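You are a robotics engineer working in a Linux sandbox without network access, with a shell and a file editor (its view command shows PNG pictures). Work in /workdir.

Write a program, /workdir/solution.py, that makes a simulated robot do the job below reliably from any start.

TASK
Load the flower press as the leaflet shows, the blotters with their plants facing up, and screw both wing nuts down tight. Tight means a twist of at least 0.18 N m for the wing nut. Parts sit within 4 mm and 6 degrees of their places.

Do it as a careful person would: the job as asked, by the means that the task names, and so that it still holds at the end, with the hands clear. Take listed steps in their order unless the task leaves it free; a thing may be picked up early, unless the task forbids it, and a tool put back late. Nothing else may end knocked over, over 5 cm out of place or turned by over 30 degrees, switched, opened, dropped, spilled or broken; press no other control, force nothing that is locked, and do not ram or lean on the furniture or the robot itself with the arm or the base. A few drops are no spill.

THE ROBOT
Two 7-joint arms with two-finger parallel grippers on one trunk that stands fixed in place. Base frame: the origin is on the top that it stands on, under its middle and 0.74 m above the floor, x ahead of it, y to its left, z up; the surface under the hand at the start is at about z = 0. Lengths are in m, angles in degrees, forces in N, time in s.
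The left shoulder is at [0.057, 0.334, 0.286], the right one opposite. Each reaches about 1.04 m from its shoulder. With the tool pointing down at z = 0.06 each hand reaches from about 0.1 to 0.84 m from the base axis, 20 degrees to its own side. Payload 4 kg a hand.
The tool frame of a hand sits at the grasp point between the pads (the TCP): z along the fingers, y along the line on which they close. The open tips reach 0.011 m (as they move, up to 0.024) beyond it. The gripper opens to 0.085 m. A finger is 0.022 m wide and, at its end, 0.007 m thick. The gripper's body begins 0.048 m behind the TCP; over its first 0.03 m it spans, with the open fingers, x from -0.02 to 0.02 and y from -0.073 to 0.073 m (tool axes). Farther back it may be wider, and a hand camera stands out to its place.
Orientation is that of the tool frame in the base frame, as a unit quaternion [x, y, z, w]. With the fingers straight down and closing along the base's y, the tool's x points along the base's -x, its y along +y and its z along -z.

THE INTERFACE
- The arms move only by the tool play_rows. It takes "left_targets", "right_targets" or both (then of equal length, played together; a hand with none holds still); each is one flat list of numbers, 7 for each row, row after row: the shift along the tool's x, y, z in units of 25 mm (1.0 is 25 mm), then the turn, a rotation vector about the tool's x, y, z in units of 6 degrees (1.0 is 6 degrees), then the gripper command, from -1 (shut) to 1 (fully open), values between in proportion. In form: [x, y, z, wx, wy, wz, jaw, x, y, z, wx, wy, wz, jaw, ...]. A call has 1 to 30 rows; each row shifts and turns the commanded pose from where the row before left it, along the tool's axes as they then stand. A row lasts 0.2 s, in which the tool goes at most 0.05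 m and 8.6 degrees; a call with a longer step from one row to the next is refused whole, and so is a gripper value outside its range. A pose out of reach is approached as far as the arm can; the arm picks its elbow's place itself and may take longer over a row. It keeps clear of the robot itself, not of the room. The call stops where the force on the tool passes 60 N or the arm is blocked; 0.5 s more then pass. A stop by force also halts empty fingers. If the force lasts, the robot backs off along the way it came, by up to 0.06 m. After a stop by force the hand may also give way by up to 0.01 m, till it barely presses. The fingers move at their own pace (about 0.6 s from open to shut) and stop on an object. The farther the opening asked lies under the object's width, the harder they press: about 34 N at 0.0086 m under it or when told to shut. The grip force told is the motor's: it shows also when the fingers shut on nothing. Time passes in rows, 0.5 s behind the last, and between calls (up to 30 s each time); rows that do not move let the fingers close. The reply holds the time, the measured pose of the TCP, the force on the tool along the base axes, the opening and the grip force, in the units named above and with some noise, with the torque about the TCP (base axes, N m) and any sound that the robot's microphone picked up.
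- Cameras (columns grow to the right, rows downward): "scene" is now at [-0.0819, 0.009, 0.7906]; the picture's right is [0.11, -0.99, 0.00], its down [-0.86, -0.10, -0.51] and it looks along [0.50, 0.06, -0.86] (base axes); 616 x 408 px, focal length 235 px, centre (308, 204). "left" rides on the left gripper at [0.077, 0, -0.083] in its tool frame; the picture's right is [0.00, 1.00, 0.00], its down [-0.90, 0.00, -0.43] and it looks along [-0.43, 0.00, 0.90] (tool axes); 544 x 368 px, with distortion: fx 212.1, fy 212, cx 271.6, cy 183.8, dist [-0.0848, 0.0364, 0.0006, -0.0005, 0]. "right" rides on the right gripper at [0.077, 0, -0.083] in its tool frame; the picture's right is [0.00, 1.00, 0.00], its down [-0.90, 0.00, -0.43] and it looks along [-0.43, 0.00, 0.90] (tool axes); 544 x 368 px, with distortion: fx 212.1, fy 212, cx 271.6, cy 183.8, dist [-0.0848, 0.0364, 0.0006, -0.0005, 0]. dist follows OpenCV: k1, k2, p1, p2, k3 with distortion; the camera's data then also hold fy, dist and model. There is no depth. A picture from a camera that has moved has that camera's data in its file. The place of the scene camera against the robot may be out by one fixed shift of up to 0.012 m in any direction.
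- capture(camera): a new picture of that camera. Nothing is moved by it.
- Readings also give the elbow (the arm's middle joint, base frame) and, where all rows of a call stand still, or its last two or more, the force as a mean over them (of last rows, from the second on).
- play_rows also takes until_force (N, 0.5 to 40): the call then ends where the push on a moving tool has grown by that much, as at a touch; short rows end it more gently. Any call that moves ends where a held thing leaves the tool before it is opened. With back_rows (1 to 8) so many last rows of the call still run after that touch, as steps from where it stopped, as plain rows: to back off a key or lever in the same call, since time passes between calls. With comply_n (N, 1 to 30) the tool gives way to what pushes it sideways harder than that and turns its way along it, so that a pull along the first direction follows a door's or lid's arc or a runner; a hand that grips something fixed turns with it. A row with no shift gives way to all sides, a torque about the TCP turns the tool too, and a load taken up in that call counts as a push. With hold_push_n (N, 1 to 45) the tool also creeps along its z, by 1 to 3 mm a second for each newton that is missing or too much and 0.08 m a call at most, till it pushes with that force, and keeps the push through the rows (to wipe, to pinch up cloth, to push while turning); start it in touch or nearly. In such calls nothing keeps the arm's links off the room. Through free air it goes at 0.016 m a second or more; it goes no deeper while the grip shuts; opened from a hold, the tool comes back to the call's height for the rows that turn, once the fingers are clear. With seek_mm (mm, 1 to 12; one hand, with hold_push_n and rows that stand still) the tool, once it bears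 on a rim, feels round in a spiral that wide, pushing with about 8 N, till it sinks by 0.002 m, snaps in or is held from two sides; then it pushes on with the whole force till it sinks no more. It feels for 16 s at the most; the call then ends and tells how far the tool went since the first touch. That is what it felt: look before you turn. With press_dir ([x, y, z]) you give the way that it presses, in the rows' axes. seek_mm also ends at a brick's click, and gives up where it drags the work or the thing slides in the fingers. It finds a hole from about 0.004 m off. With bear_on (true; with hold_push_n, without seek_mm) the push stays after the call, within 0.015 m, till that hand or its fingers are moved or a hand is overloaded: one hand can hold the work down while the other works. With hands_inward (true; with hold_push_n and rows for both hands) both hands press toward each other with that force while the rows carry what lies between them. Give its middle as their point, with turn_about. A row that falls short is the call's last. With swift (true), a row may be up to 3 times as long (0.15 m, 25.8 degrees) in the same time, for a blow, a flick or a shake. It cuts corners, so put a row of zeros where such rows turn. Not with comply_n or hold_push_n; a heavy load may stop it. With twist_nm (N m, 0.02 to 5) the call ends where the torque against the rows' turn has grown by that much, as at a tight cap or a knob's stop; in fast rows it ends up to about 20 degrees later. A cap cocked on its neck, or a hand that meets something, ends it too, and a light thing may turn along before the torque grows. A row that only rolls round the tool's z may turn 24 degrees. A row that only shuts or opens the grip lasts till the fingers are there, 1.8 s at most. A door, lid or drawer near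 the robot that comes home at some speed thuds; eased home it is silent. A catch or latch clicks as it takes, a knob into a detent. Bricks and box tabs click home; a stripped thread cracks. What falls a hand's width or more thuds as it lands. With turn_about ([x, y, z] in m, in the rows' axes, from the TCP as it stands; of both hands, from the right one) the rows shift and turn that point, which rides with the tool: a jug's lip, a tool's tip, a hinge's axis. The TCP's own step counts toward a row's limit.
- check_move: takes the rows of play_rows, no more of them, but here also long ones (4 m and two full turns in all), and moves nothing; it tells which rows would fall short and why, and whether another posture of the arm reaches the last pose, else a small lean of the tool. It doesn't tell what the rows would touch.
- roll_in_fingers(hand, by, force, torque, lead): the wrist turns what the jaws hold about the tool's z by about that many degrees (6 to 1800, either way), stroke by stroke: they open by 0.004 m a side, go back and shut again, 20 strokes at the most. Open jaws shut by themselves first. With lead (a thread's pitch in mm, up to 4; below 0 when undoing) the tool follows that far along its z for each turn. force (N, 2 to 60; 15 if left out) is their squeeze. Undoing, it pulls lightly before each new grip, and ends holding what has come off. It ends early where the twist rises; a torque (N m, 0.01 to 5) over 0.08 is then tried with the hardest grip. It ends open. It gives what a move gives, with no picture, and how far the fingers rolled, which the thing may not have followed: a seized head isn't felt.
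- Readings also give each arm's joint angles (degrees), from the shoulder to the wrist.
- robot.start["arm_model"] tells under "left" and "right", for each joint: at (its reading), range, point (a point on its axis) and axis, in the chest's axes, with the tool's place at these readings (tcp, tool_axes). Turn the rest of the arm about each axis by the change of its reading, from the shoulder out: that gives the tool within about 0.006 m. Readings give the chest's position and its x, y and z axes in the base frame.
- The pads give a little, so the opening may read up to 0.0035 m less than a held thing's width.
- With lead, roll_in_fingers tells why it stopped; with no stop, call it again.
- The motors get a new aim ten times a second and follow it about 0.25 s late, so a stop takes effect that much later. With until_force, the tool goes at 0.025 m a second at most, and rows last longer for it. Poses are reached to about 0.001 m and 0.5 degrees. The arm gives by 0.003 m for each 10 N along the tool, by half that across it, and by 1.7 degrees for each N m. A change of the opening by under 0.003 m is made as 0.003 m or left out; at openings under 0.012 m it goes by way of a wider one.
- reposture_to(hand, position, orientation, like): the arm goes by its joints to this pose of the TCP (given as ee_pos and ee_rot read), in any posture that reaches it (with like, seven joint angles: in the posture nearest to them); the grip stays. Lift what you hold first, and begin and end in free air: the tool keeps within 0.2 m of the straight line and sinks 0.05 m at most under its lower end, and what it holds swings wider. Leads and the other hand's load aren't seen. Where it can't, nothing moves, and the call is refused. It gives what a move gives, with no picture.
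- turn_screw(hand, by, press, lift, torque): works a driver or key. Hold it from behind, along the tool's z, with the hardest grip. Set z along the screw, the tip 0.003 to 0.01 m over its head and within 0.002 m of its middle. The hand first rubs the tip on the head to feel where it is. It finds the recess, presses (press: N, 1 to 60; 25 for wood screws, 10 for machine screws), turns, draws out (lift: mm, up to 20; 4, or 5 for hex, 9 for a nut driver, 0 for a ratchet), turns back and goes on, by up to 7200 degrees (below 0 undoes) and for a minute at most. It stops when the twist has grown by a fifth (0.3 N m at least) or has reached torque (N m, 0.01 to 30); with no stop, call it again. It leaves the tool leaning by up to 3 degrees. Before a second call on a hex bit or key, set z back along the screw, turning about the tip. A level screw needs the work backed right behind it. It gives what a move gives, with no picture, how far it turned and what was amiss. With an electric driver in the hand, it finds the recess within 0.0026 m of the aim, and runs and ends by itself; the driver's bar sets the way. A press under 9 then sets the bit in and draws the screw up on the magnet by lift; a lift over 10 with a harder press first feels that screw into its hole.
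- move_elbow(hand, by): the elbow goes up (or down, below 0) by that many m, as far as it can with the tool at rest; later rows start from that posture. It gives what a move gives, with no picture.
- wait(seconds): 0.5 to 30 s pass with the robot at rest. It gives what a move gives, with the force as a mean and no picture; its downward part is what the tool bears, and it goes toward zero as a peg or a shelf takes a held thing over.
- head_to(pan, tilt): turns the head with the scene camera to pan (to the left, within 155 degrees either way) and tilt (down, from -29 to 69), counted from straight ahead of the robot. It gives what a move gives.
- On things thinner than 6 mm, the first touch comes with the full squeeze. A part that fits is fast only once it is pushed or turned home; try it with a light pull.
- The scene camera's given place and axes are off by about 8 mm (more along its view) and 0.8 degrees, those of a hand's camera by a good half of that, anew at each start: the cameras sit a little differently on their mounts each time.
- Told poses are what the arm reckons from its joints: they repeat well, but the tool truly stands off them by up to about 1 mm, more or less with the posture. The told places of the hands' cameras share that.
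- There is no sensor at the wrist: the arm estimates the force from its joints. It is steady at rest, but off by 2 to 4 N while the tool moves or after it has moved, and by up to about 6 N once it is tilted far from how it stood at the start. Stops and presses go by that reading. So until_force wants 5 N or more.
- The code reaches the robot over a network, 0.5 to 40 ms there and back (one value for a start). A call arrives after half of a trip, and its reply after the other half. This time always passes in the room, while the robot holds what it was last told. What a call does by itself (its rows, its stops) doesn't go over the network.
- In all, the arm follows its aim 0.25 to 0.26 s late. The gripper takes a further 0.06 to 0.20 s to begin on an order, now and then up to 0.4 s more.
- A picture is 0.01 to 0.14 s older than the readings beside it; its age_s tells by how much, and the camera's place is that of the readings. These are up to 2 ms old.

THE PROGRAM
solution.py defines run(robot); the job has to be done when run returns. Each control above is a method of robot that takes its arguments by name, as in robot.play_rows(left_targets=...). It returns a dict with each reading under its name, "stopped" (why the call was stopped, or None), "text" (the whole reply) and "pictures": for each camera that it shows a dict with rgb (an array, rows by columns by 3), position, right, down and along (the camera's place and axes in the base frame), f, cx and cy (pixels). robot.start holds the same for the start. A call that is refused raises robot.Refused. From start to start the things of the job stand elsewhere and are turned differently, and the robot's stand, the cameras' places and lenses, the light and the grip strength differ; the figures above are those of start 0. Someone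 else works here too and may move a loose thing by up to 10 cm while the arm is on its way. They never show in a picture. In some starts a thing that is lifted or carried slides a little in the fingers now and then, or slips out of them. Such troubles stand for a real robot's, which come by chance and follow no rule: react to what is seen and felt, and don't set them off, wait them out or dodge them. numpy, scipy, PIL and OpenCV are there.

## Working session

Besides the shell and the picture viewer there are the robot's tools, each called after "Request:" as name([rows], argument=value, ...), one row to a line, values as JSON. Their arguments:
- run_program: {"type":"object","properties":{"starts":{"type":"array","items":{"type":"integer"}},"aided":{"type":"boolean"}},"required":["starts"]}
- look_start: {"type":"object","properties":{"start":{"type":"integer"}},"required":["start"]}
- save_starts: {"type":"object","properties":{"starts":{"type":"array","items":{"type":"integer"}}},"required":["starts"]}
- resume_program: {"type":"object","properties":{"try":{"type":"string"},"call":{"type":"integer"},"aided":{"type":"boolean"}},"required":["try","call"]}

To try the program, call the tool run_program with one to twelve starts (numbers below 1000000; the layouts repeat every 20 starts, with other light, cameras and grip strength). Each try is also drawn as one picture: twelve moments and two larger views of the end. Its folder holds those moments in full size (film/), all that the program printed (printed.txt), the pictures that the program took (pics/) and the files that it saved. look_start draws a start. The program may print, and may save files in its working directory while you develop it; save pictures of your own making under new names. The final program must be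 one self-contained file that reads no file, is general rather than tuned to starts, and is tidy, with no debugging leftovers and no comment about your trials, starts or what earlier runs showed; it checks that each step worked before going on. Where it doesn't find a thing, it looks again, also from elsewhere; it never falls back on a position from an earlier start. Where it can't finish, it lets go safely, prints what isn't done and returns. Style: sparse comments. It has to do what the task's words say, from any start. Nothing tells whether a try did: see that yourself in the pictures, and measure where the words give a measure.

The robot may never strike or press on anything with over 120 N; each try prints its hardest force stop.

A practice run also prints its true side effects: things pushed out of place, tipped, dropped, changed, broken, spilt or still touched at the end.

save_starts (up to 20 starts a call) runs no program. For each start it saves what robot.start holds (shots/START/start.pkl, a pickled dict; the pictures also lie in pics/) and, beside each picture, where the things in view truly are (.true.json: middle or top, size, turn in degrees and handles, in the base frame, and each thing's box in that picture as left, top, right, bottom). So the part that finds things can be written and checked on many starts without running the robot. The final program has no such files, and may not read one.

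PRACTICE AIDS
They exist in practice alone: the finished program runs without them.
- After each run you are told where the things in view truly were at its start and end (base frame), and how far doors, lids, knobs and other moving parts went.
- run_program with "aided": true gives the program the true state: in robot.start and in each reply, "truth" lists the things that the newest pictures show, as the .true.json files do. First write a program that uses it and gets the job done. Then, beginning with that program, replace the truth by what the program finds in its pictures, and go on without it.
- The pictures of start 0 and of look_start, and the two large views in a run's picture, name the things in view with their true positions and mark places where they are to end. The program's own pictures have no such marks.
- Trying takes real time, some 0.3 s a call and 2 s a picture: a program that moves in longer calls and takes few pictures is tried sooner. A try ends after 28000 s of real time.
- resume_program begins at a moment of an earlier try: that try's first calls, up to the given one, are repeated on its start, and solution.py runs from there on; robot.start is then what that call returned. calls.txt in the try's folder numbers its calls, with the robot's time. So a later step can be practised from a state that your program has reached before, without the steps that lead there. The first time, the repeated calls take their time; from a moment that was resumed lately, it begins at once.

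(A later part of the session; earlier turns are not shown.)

```bash
cd /workdir/dev && ls && cat build.sh && wc -l p1.py p2.py p3.py p4.py dbg.py && cat p4.py
```

```text
L
S
T
a.png
b.png
base0.py
base1.py
build.sh
cal.pkl
chaos.py
col.py
collect.py
common.py
dbg.py
e1.py
e2.py
e3.py
e4.py
e5.py
e6.py
e7.py
e8.py
ed.py
fake.py
final_v1.py
gaps.py
kin0.py
meas.py
mknut.sh
mkres.sh
mont.py
multi.py
nuttest.py
nuttest2.py
p1.py
p2.py
p2_old.py
p3.py
p3_old.py
p4.py
p4_old.py
probe.py
reach.py
resume.py
sc0.png
sc1.png
sc2.png
sc3.png
sc4.png
show.py
showdata.py
slide.py
stats.py
t_ask.py
t_bolt.py
t_cal.py
t_cover.py
t_crowd.py
t_dims.py
t_exp.py
t_fit.py
t_hole.py
t_hue.py
t_leaf.py
t_light.py
t_near.py
t_neck.py
t_nut.py
t_sc2.py
t_sc3.py
t_scan.py
t_seat.py
t_top.py
t_top2.py
t_top3.py
t_top_collect.py
tab.py
zoom.py
#!/bin/bash
cd /workdir/dev; cat p1.py p2.py p3.py p4.py > ../solution.py
[ "$1" = final ] || cat dbg.py >> ../solution.py
cd /tmp && python3 -c "exec(open('/workdir/solution.py').read())" && wc -l /workdir/solution.py
  139 p1.py
  383 p2.py
  261 p3.py
  583 p4.py
   65 dbg.py
 1431 total
# ---------------------------------------------------------------- holds

@dataclass
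class Hold:
    tool: np.ndarray  # in the thing's frame
    width: float
    wide: float  # the opening with which the fingers go round the thing
    tight: float  # the opening asked for to grip it
    spare: float  # by which the fingers may stay short and still grip
    cost: float

    def holds_at(self, gap):
        return max((self.width + self.tight) / 2, self.width - 0.0035) < gap < self.width + 0.002


class Pinch(Hold):
    """A hold in which the thing may turn any way."""

    def holds_at(self, gap):
        return gap > 0.002


LEANS = (0, 10, -10, 20, -20, 30, -30, 40, -40)


def by_tips(point, yaw, lean, width):
    """A tool pose with the lowest corner of the fingertips at the height of this point."""
    rise = 0.011 * abs(np.sin(np.radians(lean)))
    return shift(z=rise) @ pointing_down(point, yaw, lean) @ shift(z=-tip_reach(width))


def sheet_holds(kind, pose, floor):
    """Holds by the long edges: between the rails of a rest, or beyond them where the middle is crowded."""
    width, depth = 2 * SHEET_HALF[1], min(THICKNESS[kind] + 0.0045, 0.011)
    squeeze = 0.0045 if kind == 'top board' else 0.003
    for along, yaw, lean in product((0, 12, -12, 24, -24, 40, -40, 72, -72), (0, 180), LEANS):
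        tool = by_tips((along / 1000, 0, -depth), yaw, lean, width)
        lowest = min(apply(pose @ tool, fingertips(gap))[:, 2].min() for gap in (width, width + 0.006))
        lift = max(floor + 0.0003 - lowest, 0)
        firm = lift == 0 and tilt_of(pose) < 3
        yield Hold(shift(z=lift) @ tool, width, width + 0.006, width - squeeze, max(0.005 - lift, 0.002),
                   abs(lean) / 15 + min((along / 30) ** 2, 4) * (1 if firm else 4))


def nut_holds():
    """Holds by the hub, or else across the wings."""
    for yaw, lean in product((0, 180, 90, 270), LEANS):
        back = apply(turn(z=yaw), (0.008 * lean / 40, 0, 0))
        if yaw % 180 == 0:
            tool = by_tips(back + (0, 0, 0.003), yaw, lean, HUB_WIDTH)
            yield Hold(tool, HUB_WIDTH, 0.024, 0.0, 0.0025, abs(lean) / 15)
        else:
            tool = by_tips(back + (0, 0, 0.006), yaw, lean, WING_SPAN)
            yield Hold(tool, WING_SPAN, WING_SPAN + 0.008, WING_SPAN - 0.007, 0.004, abs(lean) / 15 + 3)


def by_corners(point, yaw, lean, width):
    """A tool pose with the lower corners of the fingertips on either side of this point."""
    ahead = np.sign(lean) * (0.011 * np.cos(np.radians(lean)) - 0.003 * (1 - abs(lean) / 45))
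    return by_tips(apply(turn(z=yaw), (ahead, 0, 0)) + point, yaw, lean, width)


def fallen_nut_holds():
    """Holds across the wings."""
    wings = apply(ON_ITS_SIDE, (0, 0, 0.0138))[1]
    for side, lean in product((-1, 1), (-20, 0, 20, 30, 45, 55)):
        tool = inverse(ON_ITS_SIDE) @ by_corners((0, wings, 0.0002), side * 90, side * lean, WING_SPAN)
        yield Hold(tool, WING_SPAN, WING_SPAN + 0.008, WING_SPAN - 0.006, 0.002, abs(lean) / 30)


def nut_pinches(pose):
    """Holds from all sides, for a nut that has to be moved before it can be gripped properly."""
    middle = (*apply(pose, (0, 0, 0.008))[:2], pose[2, 3] - has_fallen(pose) * ON_ITS_SIDE[2, 3] + 0.0005)
    for yaw, lean in product(range(0, 360, 20), LEANS):
        tool = inverse(pose) @ by_corners(middle, yaw, lean, HUB_WIDTH)
        yield Pinch(tool, WING_SPAN, ROUND_WINGS, 0.0, 0.003, abs(lean) / 15)


def holds(kind, pose, floor):
    if kind in THICKNESS:
        return sheet_holds(kind, pose, floor)
    return fallen_nut_holds() if has_fallen(pose) else nut_holds()


def has_fallen(pose):
    return tilt_of(pose) > 90


def corners(kind):
    if kind in THICKNESS:
        return np.vstack([box(x, SHEET_HALF[1], -THICKNESS[kind], 0) for x in (0, 0.04, SHEET_HALF[0])])
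    return box(WING_SPAN / 2, 0.009, 0, 0.018)


def feel_round(step):
    """Offsets to try one after the other: none, then on a ring."""
    return [shift()] + [shift(*apply(turn(z=angle), (step, 0, 0))) for angle in (0, 180, 60, 240, 120, 300)]


# ---------------------------------------------------------------- the job

@dataclass
class Carry:
    """A thing in a hand: where it sits in the tool's frame, where it was taken and where it is to go."""
    arm: Arm
    kind: str
    hold: Hold
    seat: np.ndarray
    source: np.ndarray
    target: np.ndarray


class Job:
    def __init__(self, robot):
        self.robot, self.room = robot, Room()
        self.arms = [Arm(robot, side, self.room) for side in ('left', 'right')]
        self.views = []
        self.head_mount = np.eye(4)
        self.level = FRAME_TOP
        self.carry = None
        self.wings = {}  # the bearing of each nut that is on its bolt
        self.astray = None  # where a thing was left that is not in its place
        self.spoiled = []  # carries that failed in this step
        self.setbacks = 0

    def use(self, arm):
        for other in self.arms:
            if other is not arm:
                other.park()

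    def overviews(self):
        """New pictures of the table, first from the head and then from the hands."""
        self.use(None)
        for pan in (0, 30):
            self.robot.head_to(pan=pan, tilt=60)
            self.views.append(View(self.robot.capture(camera='scene')['pictures']['scene'], self.head_mount))
            yield self.views[-1]
        middle = shift(0.4) if self.room.press is None else self.room.press
        for arm in sorted(self.arms, key=lambda arm: apart(shift(*arm.shoulder), middle)):
            for swing, radius in ((0, 0.4), (35, 0.45), (-35, 0.45), (0, 0.58), (-65, 0.35)):
                pose = arm.overlook(min(bearing(place(middle) - arm.shoulder) + swing, 100), radius)
                if arm.strain([pose], OPEN) < 1:
                    self.use(arm)
                    arm.travel(pose)
                    self.views.append(arm.look())
                    yield self.views[-1]

    def find_press(self):
        for view in self.overviews():
            for press in view.scan(SHAPES['press'], shift(0.3), 0.8, 0.65)[:1]:
                self.room.press, self.room.leaflet = press, leaflet_behind(view, press)
                if self.room.leaflet is not None or self.setbacks:
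                    for arm in self.arms:
                        self.calibrate(arm)
                if self.workers():
                    if view.tool is None:
                        error = shift(*place(self.room.press) - place(press))
                        view.mount = self.head_mount = inverse(view.told) @ error @ view.told
                    return
        raise Setback('the press and its leaflet are not to be seen')

    def calibrate(self, arm):
        """Find the press and the true mount of the hand's camera together, from four sides."""
        middle, poses = place(self.room.press), []
        for roll, aside, height in ((-120, 0.05, 0.13), (-40, -0.05, 0.16), (40, 0.05, 0.16), (120, -0.05, 0.13)):
            above = pointing_down((*middle[:2], height), bearing(middle - arm.shoulder) + roll)
            poses += [pose for pose in (above @ shift(y=y) for y in (aside, -aside, 0))
                      if arm.strain([pose], OPEN) < 2.5][:1]
        if len(poses) < 3:
            return
        self.use(arm)
        views, arm.opening = [], 0
        for pose in poses:
            if arm.can_reach(pose):
                arm.travel(pose)
                views.append(arm.look())
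        if len(views) < 3:
            return
        guess, = views[0].scan(SHAPES['press'], self.room.press, 0.09)[:1] or [self.room.press]
        press, agreement = fit(views, SHAPES['press'], guess, LEVEL, (20, 10, 5, 3, 2), (8, 8, 8, 0.7, 0.7, 0.7))
        if agreement > 0.7:
            arm.mount, arm.press = views[0].mount, press
            aside = shift(y=np.median([view.finger_middle() for view in views]))
            arm.middle, arm.aim = arm.middle @ aside, arm.aim @ aside
            if self.room.leaflet is not None:
                leaflet = shift(*place(press) - middle) @ self.room.leaflet
                self.room.leaflet = fit(views, SHAPES['leaflet'], leaflet, (3, 5, 0, 0, 0, 1), (8, 4))[0]
            self.room.press = press

    def workers(self):
        return [arm for arm in self.arms if arm.press is not None]

    def clearings(self, pose, view):
        """The roomiest spots of bare table near a place."""
        def room(spot):
            reach = max(arm.reach_margin(pointing_down(place(spot), 0)) for arm in self.workers())
            return min(self.room.clearance(apply(spot, (0, 0, 0.07))) - 0.06, reach, 0.1) - 0.1 * apart(spot, pose)

        here = shift(*place(pose)[:2], 0.001)
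        spots = [here @ shift(*offset) for offset in square_grid(0.15, 0.025).reshape(-1, 3)]
        if view is not None:
            spots = [spot for spot in spots if view.share('table', apply(spot, square_grid(0.03, 0.005))) > 0.93]
        return sorted(spots, key=room)[-5:] or [here]

    def landings(self, pose, view):
        """Poses over bare table for a fallen nut: nearly upright, or else lying where it can be stood up."""
        grounds = [spot @ turn(z=yaw) for spot in self.clearings(pose, view) for yaw in range(0, 360, 30)]
        *_, flattest = fallen_nut_holds()
        lying = [ground @ ON_ITS_SIDE for ground in grounds
                 if any(arm.strain([ground @ ON_ITS_SIDE @ flattest.tool], OPEN) < 4 for arm in self.workers())]
        return [ground @ shift(z=0.005) @ turn(x=32) for ground in grounds] + lying

    def choose(self, kind, pose, targets, view):
        """The way to take a thing to one of its targets in the press, or else a nut to a better place."""
        if has_fallen(pose):
            targets = inverse(self.room.press) @ self.landings(pose, view)
        floor = self.level if apart(pose, self.room.press) < 0.02 else 0
        carry = self.easiest(kind, pose, holds(kind, pose, floor), targets, view)
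        if carry is None and kind == 'wing nut':
            attitude = ON_ITS_SIDE if has_fallen(pose) else np.eye(4)
            targets = [inverse(self.room.press) @ spot @ turn(z=yaw) @ attitude
                       for spot in self.clearings(pose, view) for yaw in range(0, 360, 45)]
            carry = self.easiest(kind, pose, nut_pinches(pose), targets, view)
        if carry is None:
            raise Setback(f'the {kind} is out of reach')
        return carry

    def easiest(self, kind, pose, candidates, targets, view):
        options = []
        for hold in candidates:
            grasp = pose @ hold.tool
            cost = hold.cost + 3 * sum(apart(grasp, other.source) < 0.008 for other in self.spoiled)
            if view is not None:
                cost += 6 * view.clutter(apply(grasp, fingertips(hold.wide)))
                cost += 14 * view.clutter(apply(grasp, finger_backs(hold.wide)))
            for arm in self.workers():
                taking = cost + 0.5 * arm.parked - 0.5 * arm.is_over(grasp)
                taking += 0.6 * sum(other.arm is arm for other in self.spoiled)
                taking += arm.strain([grasp, shift(z=0.09) @ grasp], hold.wide)
                for target in targets if taking < np.inf else ():
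                    giving = arm.press @ target @ hold.tool
                    total = taking + 8 * has_fallen(target) + arm.strain([giving, shift(z=0.07) @ giving], hold.wide)
                    options.append((total, Carry(arm, kind, hold, inverse(hold.tool), grasp, arm.press @ target)))
        for total, carry in sorted(options, key=lambda option: option[0])[:60]:
            ends = carry.source, carry.target @ carry.hold.tool
            if total < np.inf:
                self.use(carry.arm)
                if all(carry.arm.can_reach(shift(z=0.07) @ end, end) for end in ends):
                    return carry
        return None

    def take(self, kind, pose, targets):
        """Lift the thing that lies about here, following it if it is moved. False if it is not there."""
        view, agreement = None, 0
        for count in range(10):
            carry = self.choose(kind, pose, targets, view)
            arm, above = carry.arm, shift(z=0.09 if kind in THICKNESS else 0.045) @ carry.source
            if agreement > 0.75 - 0.03 * count and (arm.is_over(carry.source) or count > 3):
                if not self.grasp(carry, pose):
                    self.spoiled.append(carry)
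                    arm.rise(0.03)
                elif has_fallen(pose) or isinstance(carry.hold, Pinch):
                    self.set_down()
                    pose = shift(*place(carry.target))
                    above = pointing_down(place(pose) + (0, 0, 0.08), swing_and_yaw(arm.aim)[1])
                else:
                    return True
            arm.opening = OPEN
            arm.travel(above)
            view = arm.look()
            found, agreement = locate(view, kind, pose)
            if found is None:
                arm.travel(arm.high_over(above))
                found, _ = locate(arm.look(), kind, pose)
            if found is None:
                self.spoiled.append(carry)
                break
            pose = found
        return False

    def grasp(self, carry, pose):
        """Close the fingers on the thing and lift it, provided that it still lies in this pose."""
        arm, kind, hold = carry.arm, carry.kind, carry.hold
        if not arm.is_over(carry.source):
            arm.travel(shift(z=0.06) @ carry.source)
        arm.opening = hold.wide
        arm.settle(shift(z=0.025) @ carry.source)
        now, agreement = fit([arm.look()], SHAPES[kind], pose, LEVEL, (3, 3, 2))
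        if agreement < 0.5 or apart(now, pose) > 0.002:
            return False
        if not arm.lower(carry.source):
            if np.linalg.norm(place(arm.pose) - place(carry.source)) > hold.spare:
                return False
            arm.line(shift(z=0.0005) @ arm.pose)
        arm.grip(hold.tight)
        if not hold.holds_at(arm.gap) or arm.read('gripper_force') < 3.5:
            arm.grip(min(max(hold.wide, arm.gap + 0.006), OPEN))
            return False
        carry.seat = inverse(arm.pose) @ pose
        carry.seat[1, 3] = 0
        self.carry, arm.load = carry, apply(carry.seat, corners(kind))
        carry.source = arm.draw_out() @ carry.source
        arm.rise(0.03, 0.006)
        self.check_hold()
        return True

    def set_down(self):
        carry, arm = self.carry, self.carry.arm
        tool = carry.target @ inverse(carry.seat)
        tool = shift(z=max(0.001 - apply(tool, fingertips(WING_SPAN))[:, 2].min(), 0)) @ tool
        arm.travel(shift(z=0.03) @ tool)
        arm.lower(tool)
        self.let_go()

    def disregard_fixtures(self, view):
        """Blank the leaflet's drawings and the nuts that are on their bolts."""
        if self.room.leaflet is not None:
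            view.blank(apply(self.room.leaflet, STAND))
        for side in self.wings:
            view.blank(apply(self.room.press, disc(0.025, [0.04, 0.07], side * BOLT_X)))

    def sightings(self, kind):
        """Places where a thing of this kind may lie, beginning where the last one went astray."""
        if self.astray is not None:
            yield self.astray
        for view in chain(self.views[::-1], self.overviews()):
            self.disregard_fixtures(view)
            for spot in view.scan(SHAPES[kind], self.room.press, 0.55):
                if kind in THICKNESS:
                    pose = spot @ shift(z=REST_TOP + THICKNESS[kind])
                else:
                    pose = spot @ turn(z=bearing(place(self.room.press) - place(spot)))
                for seen in self.views:
                    seen.blank(apply(pose, corners(kind) + np.sign(corners(kind)) * (0.015, 0.015, 0)))
                yield pose

    def fetch(self, kind, targets):
        for pose in self.sightings(kind):
            try:
                if self.take(kind, pose, targets):
                    self.astray = None
                    return self.carry
            except Setback:
                self.back_off()
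        raise Setback(f'no {kind} is to be seen within reach')

    def let_go(self):
        arm = self.carry.arm
        arm.grip(self.carry.hold.wide + 0.005)
        self.carry, arm.load = None, np.empty((0, 3))
        arm.rise(0.06, 0.012)

    def back_off(self):
        """Put back whatever is held and free the hands."""
        if self.carry is not None:
            arm = self.carry.arm
            arm.rest()
            with suppress(Setback):
                self.check_hold()
                arm.travel(shift(z=0.05) @ self.carry.source)
                arm.lower(shift(z=0.001) @ self.carry.source)
                self.spoiled.append(self.carry)
            last, height = arm.pose @ self.carry.seat, STACK_TOP * (self.carry.kind in THICKNESS)
            self.astray = shift(*place(last)[:2], height) @ turn(z=bearing(last[:, 0]))
            self.let_go()
        for arm in self.arms:
            if arm.pose[2, 3] < arm.TRAVEL_HEIGHT:
                arm.grip(min(max(arm.opening, arm.gap + 0.008), OPEN))
                arm.rise(0.06)
            arm.opening = OPEN

    def check_hold(self):
        if not self.carry.hold.holds_at(self.carry.arm.gap):
            raise Setback(f'the {self.carry.kind} slipped out of the fingers')

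    def reseat(self):
        """Look how the sheet now sits in the fingers."""
        carry = self.carry
        view, shape = carry.arm.look(), SHAPES[carry.kind]
        self.check_hold()
        before = view.tool @ carry.seat
        fits = [fit([view], shape, before, GRIPPED, (3, 2))]
        if fits[0][1] < 0.8:
            for along, pitch, reaches in product(range(-15, 16, 3), (-6, -2, 2, 6), ((3, 2), (12, 6, 3, 2))):
                fits.append(fit([view], shape, before @ turn(y=pitch) @ shift(along / 1000), GRIPPED, reaches))
        pose, agreement = best_of(fits)
        carry.seat = inverse(view.tool) @ pose
        if agreement < 0.55 or (np.abs(rotation_of(carry.hold.tool @ carry.seat)) > (4, 14, 2.5)).any():
            raise Setback(f'the {carry.kind} sits badly in the fingers')

    def sits_still(self):
        view = self.carry.arm.look()
        self.check_hold()
        return shows(view, self.carry.kind, view.tool @ self.carry.seat, GRIPPED, 0.0015, 0.0045)

    def thread_sheet(self):
        """Bring the held sheet down over both bolts until the fingertips are just clear of the stack."""
        carry, arm = self.carry, self.carry.arm

        def at(underside):
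            lift = underside + THICKNESS[carry.kind] - carry.target[2, 3]
            return shift(z=lift) @ carry.target @ offset @ inverse(carry.seat)

        for count, offset in enumerate([shift(), *feel_round(0.0015)]):
            arm.rise(max(0.11 - (arm.aim @ carry.seat)[2, 3], 0.02), 0.015)
            self.reseat()
            arm.travel(at(BOLT_TOP + 0.015))
            if not (count or self.sits_still()):
                continue
            arm.settle(at(BOLT_TOP + 0.004))
            self.check_hold()
            if arm.lower(at(BOLT_TOP - 0.009)) and self.sits_still():
                tips = apply(arm.aim, fingertips(carry.hold.width))[:, 2].min()
                arm.lower(shift(z=self.level + 0.001 - min(tips, BOLT_TOP - 0.009)) @ arm.aim)
                return
            arm.rise(0.02, 0.005)
        raise Setback(f'the {carry.kind} does not go onto the bolts')

    def looks_at_press(self):
        """Views of the press from above, from up to two sides, each with the press as that arm reckons it."""
        options = []
        for arm, flip in product(self.workers(), (0, 180)):
            pose = pointing_down((*place(arm.press)[:2], 0.13), bearing(arm.press[:, 0]) + flip)
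            way = np.linalg.norm(rotation_of(inverse(arm.aim) @ pose)) / 60
            options.append((arm.strain([pose], OPEN) + 5 * arm.parked + way, arm, pose))
        options.sort(key=lambda option: option[0])
        for _, arm, pose in options[:2 if options[1][0] < np.inf else 1]:
            self.use(arm)
            arm.opening = OPEN
            arm.travel(pose)
            yield arm.look(), arm.press

    def on_top(self, kind):
        height = self.level + THICKNESS[kind]
        return any(shows_threaded(view, kind, press, height) for view, press in self.looks_at_press())

    def lay(self, kind):
        if not (self.setbacks and self.on_top(kind)):
            self.fetch(kind, [shift(z=self.level + THICKNESS[kind]) @ turn(z=flip) for flip in (0, 180)])
            self.thread_sheet()
            self.let_go()
            if not self.on_top(kind):
                self.astray = self.room.press @ shift(z=STACK_TOP)
                raise Setback(f'the {kind} does not lie in its place')
        self.level += THICKNESS[kind]

    def start_nut(self, side):
        """Set a nut onto a bolt; where it catches, it sinks until the threads meet."""
        targets = [shift(side * BOLT_X, 0, THREAD_START) @ turn(z=yaw) for yaw in range(0, 360, 30)]
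        carry = self.fetch('wing nut', targets)
        arm = carry.arm
        arm.travel(shift(z=0.045) @ carry.target @ inverse(carry.seat))
        # A nut that misses at first may have slid in the fingers, so it is gripped anew before feeling round.
        for offset in feel_round(0.0015) if self.setbacks else [shift()]:
            home = carry.target @ offset @ inverse(carry.seat)
            arm.settle(shift(z=BOLT_TOP - THREAD_START + 0.004) @ home, 0.0003)
            self.check_hold()
            arm.line(shift(z=-0.0005) @ home, 0.002)  # on a miss the arm's give keeps the push light
            if self.has_caught():
                self.wings[side] = bearing(carry.target[:, 0])
                self.let_go()
                return
        raise Setback('the wing nut does not go onto the bolt')

    def has_caught(self):
        """Whether the held nut has sunk onto its bolt, or else takes the press along at a short pull."""
        arm = self.carry.arm
        arm.rest()
        down = arm.pose
        if (down @ self.carry.seat)[2, 3] < (BOLT_TOP + THREAD_START) / 2:
            return True
        board, _ = fit([arm.look()], SHAPES['top board'], arm.press @ shift(z=self.level), STACKED, (3, 2))
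        arm.line(shift(z=0.006) @ down, 0.002)
        if shows(arm.look(), 'top board', board, STACKED, 0.0015, 0.002):
            return False
        arm.line(down, 0.002)
        return True

    def nut_height(self, arm, side):
        """Look how high the nut's foot stands on its bolt."""
        view = arm.look()
        due = shift(*apply(arm.press, (side * BOLT_X, 0, (self.level + THREAD_START) / 2))) @ turn(z=self.wings[side])
        pose, agreement = fit([view], SHAPES['wing nut'], due, THREADED, (3, 3, 2))
        if agreement < 0.6 and view.share('brass yellow', apply(due, disc(HUB_WIDTH / 2, [0.002, 0.01]))) < 0.3:
            del self.wings[side]
            raise Setback('the wing nut is not on its bolt')
        return pose[2, 3]

    def tighten(self, side):
        """Turn a nut in half turns until its wings twist back and pry at the softly closed fingers."""
        def at(arm, roll):
            spot = apply(arm.press, (side * BOLT_X, 0, foot + 0.0035 + tip_reach(HUB_WIDTH)))
            return pointing_down(spot, bearing(spot - arm.shoulder) + roll)

        def swing(first, last, **limits):
            rolls = np.linspace(first, last, int(abs(last - first) / 7.6) + 2)[1:]
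            arm.play([at(arm, roll) for roll in rolls], **limits)
            arm.rest()
            return arm.roll(arm.aim)

        def tight():
            return arm.gap > HUB_WIDTH + 0.0035 or (pried() and arm.read('gripper_force') > 19)

        def pried():
            return arm.gap > HUB_WIDTH + 0.0007

        foot, done = THREAD_START, False
        arm = min(self.workers(), key=lambda arm: 0.5 * arm.parked
                  + arm.strain([at(arm, roll) for roll in (-90, 0, 90)], ROUND_WINGS))
        roll = wrap(self.wings[side] - bearing(at(arm, 20)[:, 0]), 180) + 20
        self.use(arm)
        arm.opening = ROUND_WINGS
        arm.travel(shift(z=0.05) @ at(arm, roll))
        foot = np.clip(self.nut_height(arm, side) + 0.003, self.level, THREAD_START)
        arm.settle(shift(z=0.025) @ at(arm, roll))
        if not arm.lower(at(arm, roll)):
            raise Setback('something is in the way of the fingers at the wing nut')
        for _ in range(40):
            arm.grip(HUB_WIDTH - 0.003)
            roll = swing(roll, -70, twist_nm=0.6)
            for _ in range(8):
                if pried() and not tight():
                    roll = swing(roll, roll - 7, twist_nm=0.6)
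            self.wings[side], done = bearing(arm.pose[:, 0]) + 28, tight()
            if done:
                break
            if roll < -60:
                arm.grip(ROUND_WINGS)
                foot = max(foot - PITCH / 2, self.level)
                roll = swing(roll, roll + 195)
        arm.grip(ROUND_WINGS)
        arm.rise(0.05)
        if self.nut_height(arm, side) > self.level + 0.003 or not done:
            raise Setback('the wing nut is not down tight')

    def spot_nut_on_press(self):
        """A nut that slipped may have landed on a bolt or on the top board."""
        view, press = next(self.looks_at_press())
        self.disregard_fixtures(view)
        for spot in view.scan(NUT_ON_BOARD, press, SHEET_HALF[0] - 0.003, 0.35)[:1]:
            along, across, _ = place(inverse(press) @ spot)
            side = 1 if along > 0 else -1
            due = press @ shift(side * BOLT_X, 0, THREAD_START)
            pose, agreement = best_of(fit([view], SHAPES['wing nut'], due @ turn(z=yaw), THREADED, (6, 4, 2))
                                      for yaw in range(0, 180, 30))
            if apart(spot, due) < 0.007 and agreement > 0.45:
                self.wings[side] = bearing(pose[:, 0])
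            elif abs(across) < SHEET_HALF[1]:
                self.astray = shift(z=STACK_TOP) @ spot

    def screw(self, side):
        if self.setbacks and side not in self.wings:
            self.spot_nut_on_press()
        if side not in self.wings:
            self.start_nut(side)
        self.tighten(side)

    def attempt(self, step, *what):
        self.spoiled, self.astray = [], None
        for self.setbacks in range(6):
            try:
                return step(*what)
            except (Setback, self.robot.Refused) as setback:
                print(f'Setback: {setback}')
                self.back_off()
        raise Setback('giving up')


def run(robot):
    job = Job(robot)
    steps = [('find the press', job.find_press)]
    steps += [(f'lay the {kind} (layer {number})', job.lay, kind) for number, kind in enumerate(LAYERS, 1)]
    steps += [(f'screw down the {name} wing nut', job.screw, side) for name, side in (('first', -1), ('second', 1))]
    try:
        while steps:
            job.attempt(*steps[0][1:])
            steps.pop(0)
    except (Setback, robot.Refused):
        print('Not done: ' + '; '.join(name for name, *_ in steps))
    else:
        print('The press is loaded and both wing nuts are tight.')
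    with suppress(Setback, robot.Refused):
        job.use(None)
```

```bash
cd /workdir/dev && cat p3.py
```

```text
# ---------------------------------------------------------------- arms

class Room:
    """The things that hands and loads keep away from."""

    def __init__(self):
        self.posts = [(0.0, 0.0, 0.055, 0.17), (-0.07, 0.0, 0.06, 0.8)]  # x, y, radius, height
        self.faces = ConvexHull(STAND).equations
        self.leaflet = self.press = None

    def headroom(self, points):
        """How far these points stay above the press and the low things on the table."""
        points, over_press = np.reshape(points, (-1, 3)), False
        if self.press is not None:
            over_press = (np.abs(apply(inverse(self.press), points)[:, :2]) < np.add(SHEET_HALF, 0.01)).all(axis=1)
        return (points[:, 2] - np.where(over_press, BOLT_TOP, 0.02)).min()

    def clearance(self, points):
        x, y, z = np.reshape(points, (-1, 3)).T
        gaps = [np.maximum(np.hypot(x - px, y - py) - radius, z - height).min()
                for px, py, radius, height in self.posts]
        if self.leaflet is not None:
            local = apply(inverse(self.leaflet), np.reshape(points, (-1, 3)))
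            gaps.append((local @ self.faces[:, :3].T + self.faces[:, 3]).max(axis=1).min())
        return min(gaps)


class Arm:
    TRAVEL_HEIGHT = 0.11
    PARK_HEIGHT = 0.33

    def __init__(self, robot, side, room):
        self.robot, self.side, self.room = robot, side, room
        self.outward = 1 if side == 'left' else -1
        self.state = robot.start
        joints = np.array(robot.start['arm_model'][side]['point']) + robot.start['chest position']
        self.shoulder = np.array([*joints[0][:2], joints[1][2]])
        room.posts.append((*self.shoulder[:2], 0.05, 0.4))
        self.middle = np.eye(4)  # between the fingers, from the told TCP
        self.aim = self.pose
        self.opening = OPEN
        self.load = np.empty((0, 3))
        self.from_camera = place(inverse(camera_pose(robot.start['pictures'][side])) @ self.pose)
        self.mount = np.eye(4)
        self.press = None  # as this arm reckons it
        self.table_colour = None
        self.parked = False

    def read(self, name):
        return self.state[f'{self.side}_{name}']

    @property
    def pose(self):
        pose = shift(*self.read('ee_pos'))
        pose[:3, :3] = Rotation.from_quat(self.read('ee_rot')).as_matrix()
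        return pose @ self.middle

    @property
    def gap(self):
        return self.read('finger_gap')

    def is_over(self, tool):
        return apart(self.aim, tool) < 0.03 and np.linalg.norm(rotation_of(inverse(self.aim) @ tool)) < 12

    def reach_margin(self, tool):
        stretch = np.linalg.norm(apply(tool, (0, 0, -WRIST)) - self.shoulder)
        return min(stretch - 0.238, 0.728 - stretch)

    def azimuth(self, tool):
        return bearing(apply(tool, (0, 0, -WRIST)) - self.shoulder)

    def roll(self, tool):
        """The tool's yaw counted from the middle of the wrist's range."""
        return wrap(swing_and_yaw(tool)[1] - self.azimuth(tool))

    def clearance(self, tools, gap):
        outline = np.vstack([hand_outline(gap), self.load])
        return self.room.clearance([apply(tool, outline) for tool in tools])

    def strain(self, tools, gap):
        """How awkward these poses are for this arm; infinite where it cannot take them."""
        margin = min(map(self.reach_margin, tools))
        roll = max(abs(self.roll(tool)) for tool in tools)
        if margin < 0 or roll > 160:
            return np.inf
        clearance = min(self.clearance(tools, gap), self.room.headroom([apply(tool, HAND_BODY) for tool in tools]))
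        if clearance < 0.002:
            return np.inf
        return 2 * ramp(margin, 0.025, 0) + 4 * ramp(clearance, 0.02, 0) + (roll / 120) ** 4

    def rows(self, poses):
        rows, last = [], self.aim
        for pose in poses:
            step = self.middle @ inverse(last) @ pose @ inverse(self.middle)
            rows += [*place(step) / 0.025, *rotation_of(step) / 6, self.opening / OPEN * 2 - 1]
            last = pose
        return {f'{self.side}_targets': [float(value) for value in rows]}

    def play(self, poses, **limits):
        """Follow the poses, one a row. False where the arm stopped or fell short."""
        self.parked = False
        for first in range(0, len(poses), 30):
            part = poses[first:first + 30]
            self.state = self.robot.play_rows(**self.rows(part), **limits)
            self.aim = part[-1]
            miss = inverse(self.aim) @ self.pose
            short = np.linalg.norm(place(miss)) > 0.003 or np.linalg.norm(rotation_of(miss)) > 1.5
            if self.state['stopped'] or (short and 'out of reach' in self.state['text']):
                self.aim = self.pose
                return False
        return True

    def line(self, goal, step=0.025, degrees=7.0, **limits):
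        start, way = self.aim, place(goal) - place(self.aim)
        rotation = rotation_of(inverse(start) @ goal)
        count = int(max(np.linalg.norm(way) / step, np.linalg.norm(rotation) / degrees)) + 1
        return self.play([shift(*way * part) @ start @ turn(*rotation * part)
                          for part in np.arange(1, count + 1) / count], **limits)

    def rise(self, height, step=0.02):
        return self.line(shift(z=height) @ self.aim, step)

    def rest(self):
        self.state = self.robot.wait(seconds=0.5)

    def settle(self, goal, within=0.0005):
        """Come down to a pose in free air; rise and come again to trim away what the joints' friction leaves."""
        trim = np.eye(4)
        for _ in range(4):
            above = shift(z=0.008) @ goal
            if not self.line(above @ trim, 0.015):
                raise Setback('the arm does not get to its place')
            self.aim = above
            self.line(goal, 0.005)
            self.rest()
            miss = inverse(self.pose) @ goal
            offset, rotation = place(miss), rotation_of(miss)
            if np.linalg.norm(offset * (1, 1, 0.5)) < within and np.abs(rotation * (0.5, 0.5, 1)).max() < 0.3:
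                break
            trim = shift(*0.8 * offset) @ turn(*0.6 * rotation)

    def grip(self, opening):
        self.opening = opening
        self.play([self.aim] * 5)

    def sweep(self, start, goal, bulge):
        """Poses on an arc round the shoulder, with the wrist turning through its own range."""
        ends = []
        for tool in (start, goal):
            out = place(tool) - self.shoulder
            swing, _ = swing_and_yaw(tool)
            ends.append(np.r_[np.hypot(*out[:2]), bearing(out), tool[2, 3],
                              self.azimuth(tool) + self.roll(tool), swing])
        wound = -self.outward * self.read('joint angles')[6]
        ends[0][3] += 360 * round((wound - self.roll(start)) / 360)
        change = ends[1] - ends[0]
        arc = np.radians(change[1]) * (max(ends[0][0], ends[1][0]) + abs(bulge))
        length = np.linalg.norm([abs(change[0]) + 3 * abs(bulge), arc, change[2]])
        count = int(max(length / 0.03, np.linalg.norm(change[3:]) / 7)) + 1
        poses = []
        for part in np.arange(1, count + 1) / count:
            radius, azimuth, z, yaw, *swing = ends[0] + part * change
            out = apply(turn(z=azimuth), (radius + bulge * np.sin(np.pi * part), 0, 0))
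            poses.append(shift(*(self.shoulder + out)[:2], z) @ turn(*swing) @ pointing_down((0, 0, 0), yaw))
        return poses

    def route(self, goal):
        def column(tool, height):
            count = int(np.ceil(max(height - tool[2, 3], 0) / 0.025))
            return [shift(z=dz) @ tool for dz in np.linspace(0, height - tool[2, 3], count + 1)]

        floor = self.TRAVEL_HEIGHT if self.room.leaflet is not None else self.PARK_HEIGHT
        best, best_room = None, -np.inf
        enough = min(0.025, self.clearance([self.aim, goal], self.gap) - 0.002)
        for height, bulge in product((floor, 0.2, self.PARK_HEIGHT), (0, -0.06, 0.06, -0.14)):
            up, down = column(self.aim, max(height, floor)), column(goal, max(height, floor))
            poses = up[1:] + self.sweep(up[-1], down[-1], bulge) + down[-2::-1]
            room = min(self.clearance(poses, self.gap), enough)
            room += min(min(map(self.reach_margin, poses)) + 0.002, 0)
            if room > best_room:
                best, best_room = poses, room
            if room >= enough:
                break
        return best

    def can_reach(self, *goals):
        poses = self.route(goals[0])
        poses = poses[::-(len(poses) // 24 + 1)][::-1] + list(goals[1:])
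        return 'fall short' not in self.robot.check_move(**self.rows(poses))['text']

    def raise_elbow(self):
        """The arm's small errors repeat when it always works in the same posture."""
        self.state = self.robot.move_elbow(hand=self.side, by=0.3)

    def travel(self, goal):
        if self.parked:
            self.play(self.route(self.high_over(goal)))
        if not self.play(self.route(goal)):
            if self.state['stopped']:
                raise Setback(self.state['stopped'])
            self.raise_elbow()
            if not self.play(self.route(goal)):
                raise Setback('the arm does not get there')
        self.raise_elbow()
        if np.linalg.norm(place(self.pose) - place(goal)) > 0.002:
            self.aim = self.pose
            self.line(goal)

    def overlook(self, azimuth, radius):
        """A pose above everything on the table."""
        out = self.shoulder + apply(turn(z=azimuth), (radius, 0, 0))
        return pointing_down((*out[:2], self.PARK_HEIGHT), azimuth)

    def high_over(self, tool):
        out = place(tool) - self.shoulder
        radius, roll = np.clip(np.hypot(*out[:2]), 0.2, 0.6), np.clip(self.roll(tool), -150, 150)
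        return self.overlook(bearing(out), radius) @ turn(z=-roll)

    def park(self):
        if self.parked:
            return
        home = self.overlook(85 * self.outward, 0.36)
        self.travel(self.high_over(self.aim))
        self.travel(home)
        if self.read('joint angles')[0] > 0:
            self.unwind(shift(z=0.1) @ home)
        self.parked = True

    def unwind(self, pose):
        """Bring a shoulder that works backwards round to the plain posture."""
        self.line(pose)
        with suppress(self.robot.Refused):
            self.state = self.robot.reposture_to(
                hand=self.side, position=place(pose).tolist(), like=[-85, 10, 0, 85, 0, 85, 0],
                orientation=Rotation.from_matrix(pose[:3, :3]).as_quat().tolist())
            self.aim = self.pose

    def lower(self, goal):
        """Come down gently. False where something is in the way."""
        return self.line(goal, 0.005, until_force=12) and self.pose[2, 3] - goal[2, 3] < 0.002

    def draw_out(self):
        """Draw the load from under the robot's neck, if part of it lies there. Gives the shift."""
        start, load = place(self.aim), apply(self.aim, self.load)
        out = apply(turn(z=bearing(load.mean(axis=0))), (0.01, 0, 0))
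        count = next(count for count in range(30) if np.hypot(*(load + count * out).T[:2]).min() > NECK_RADIUS)
        if count:
            self.rise(0.004)
            self.line(shift(*count * out) @ self.aim, 0.005, until_force=12)
        return shift(*(place(self.aim) - start)[:2])

    def look(self):
        self.rest()
        picture = self.robot.capture(camera=self.side)['pictures'][self.side]
        # The camera's told place strays from the tool's, so it is reckoned from the tool.
        position = self.read('ee_pos') - camera_pose(picture)[:3, :3] @ self.from_camera
        view = View({**picture, 'position': position}, self.mount, self.table_colour, self.pose)
        self.table_colour = view.table_colour
        return view
```

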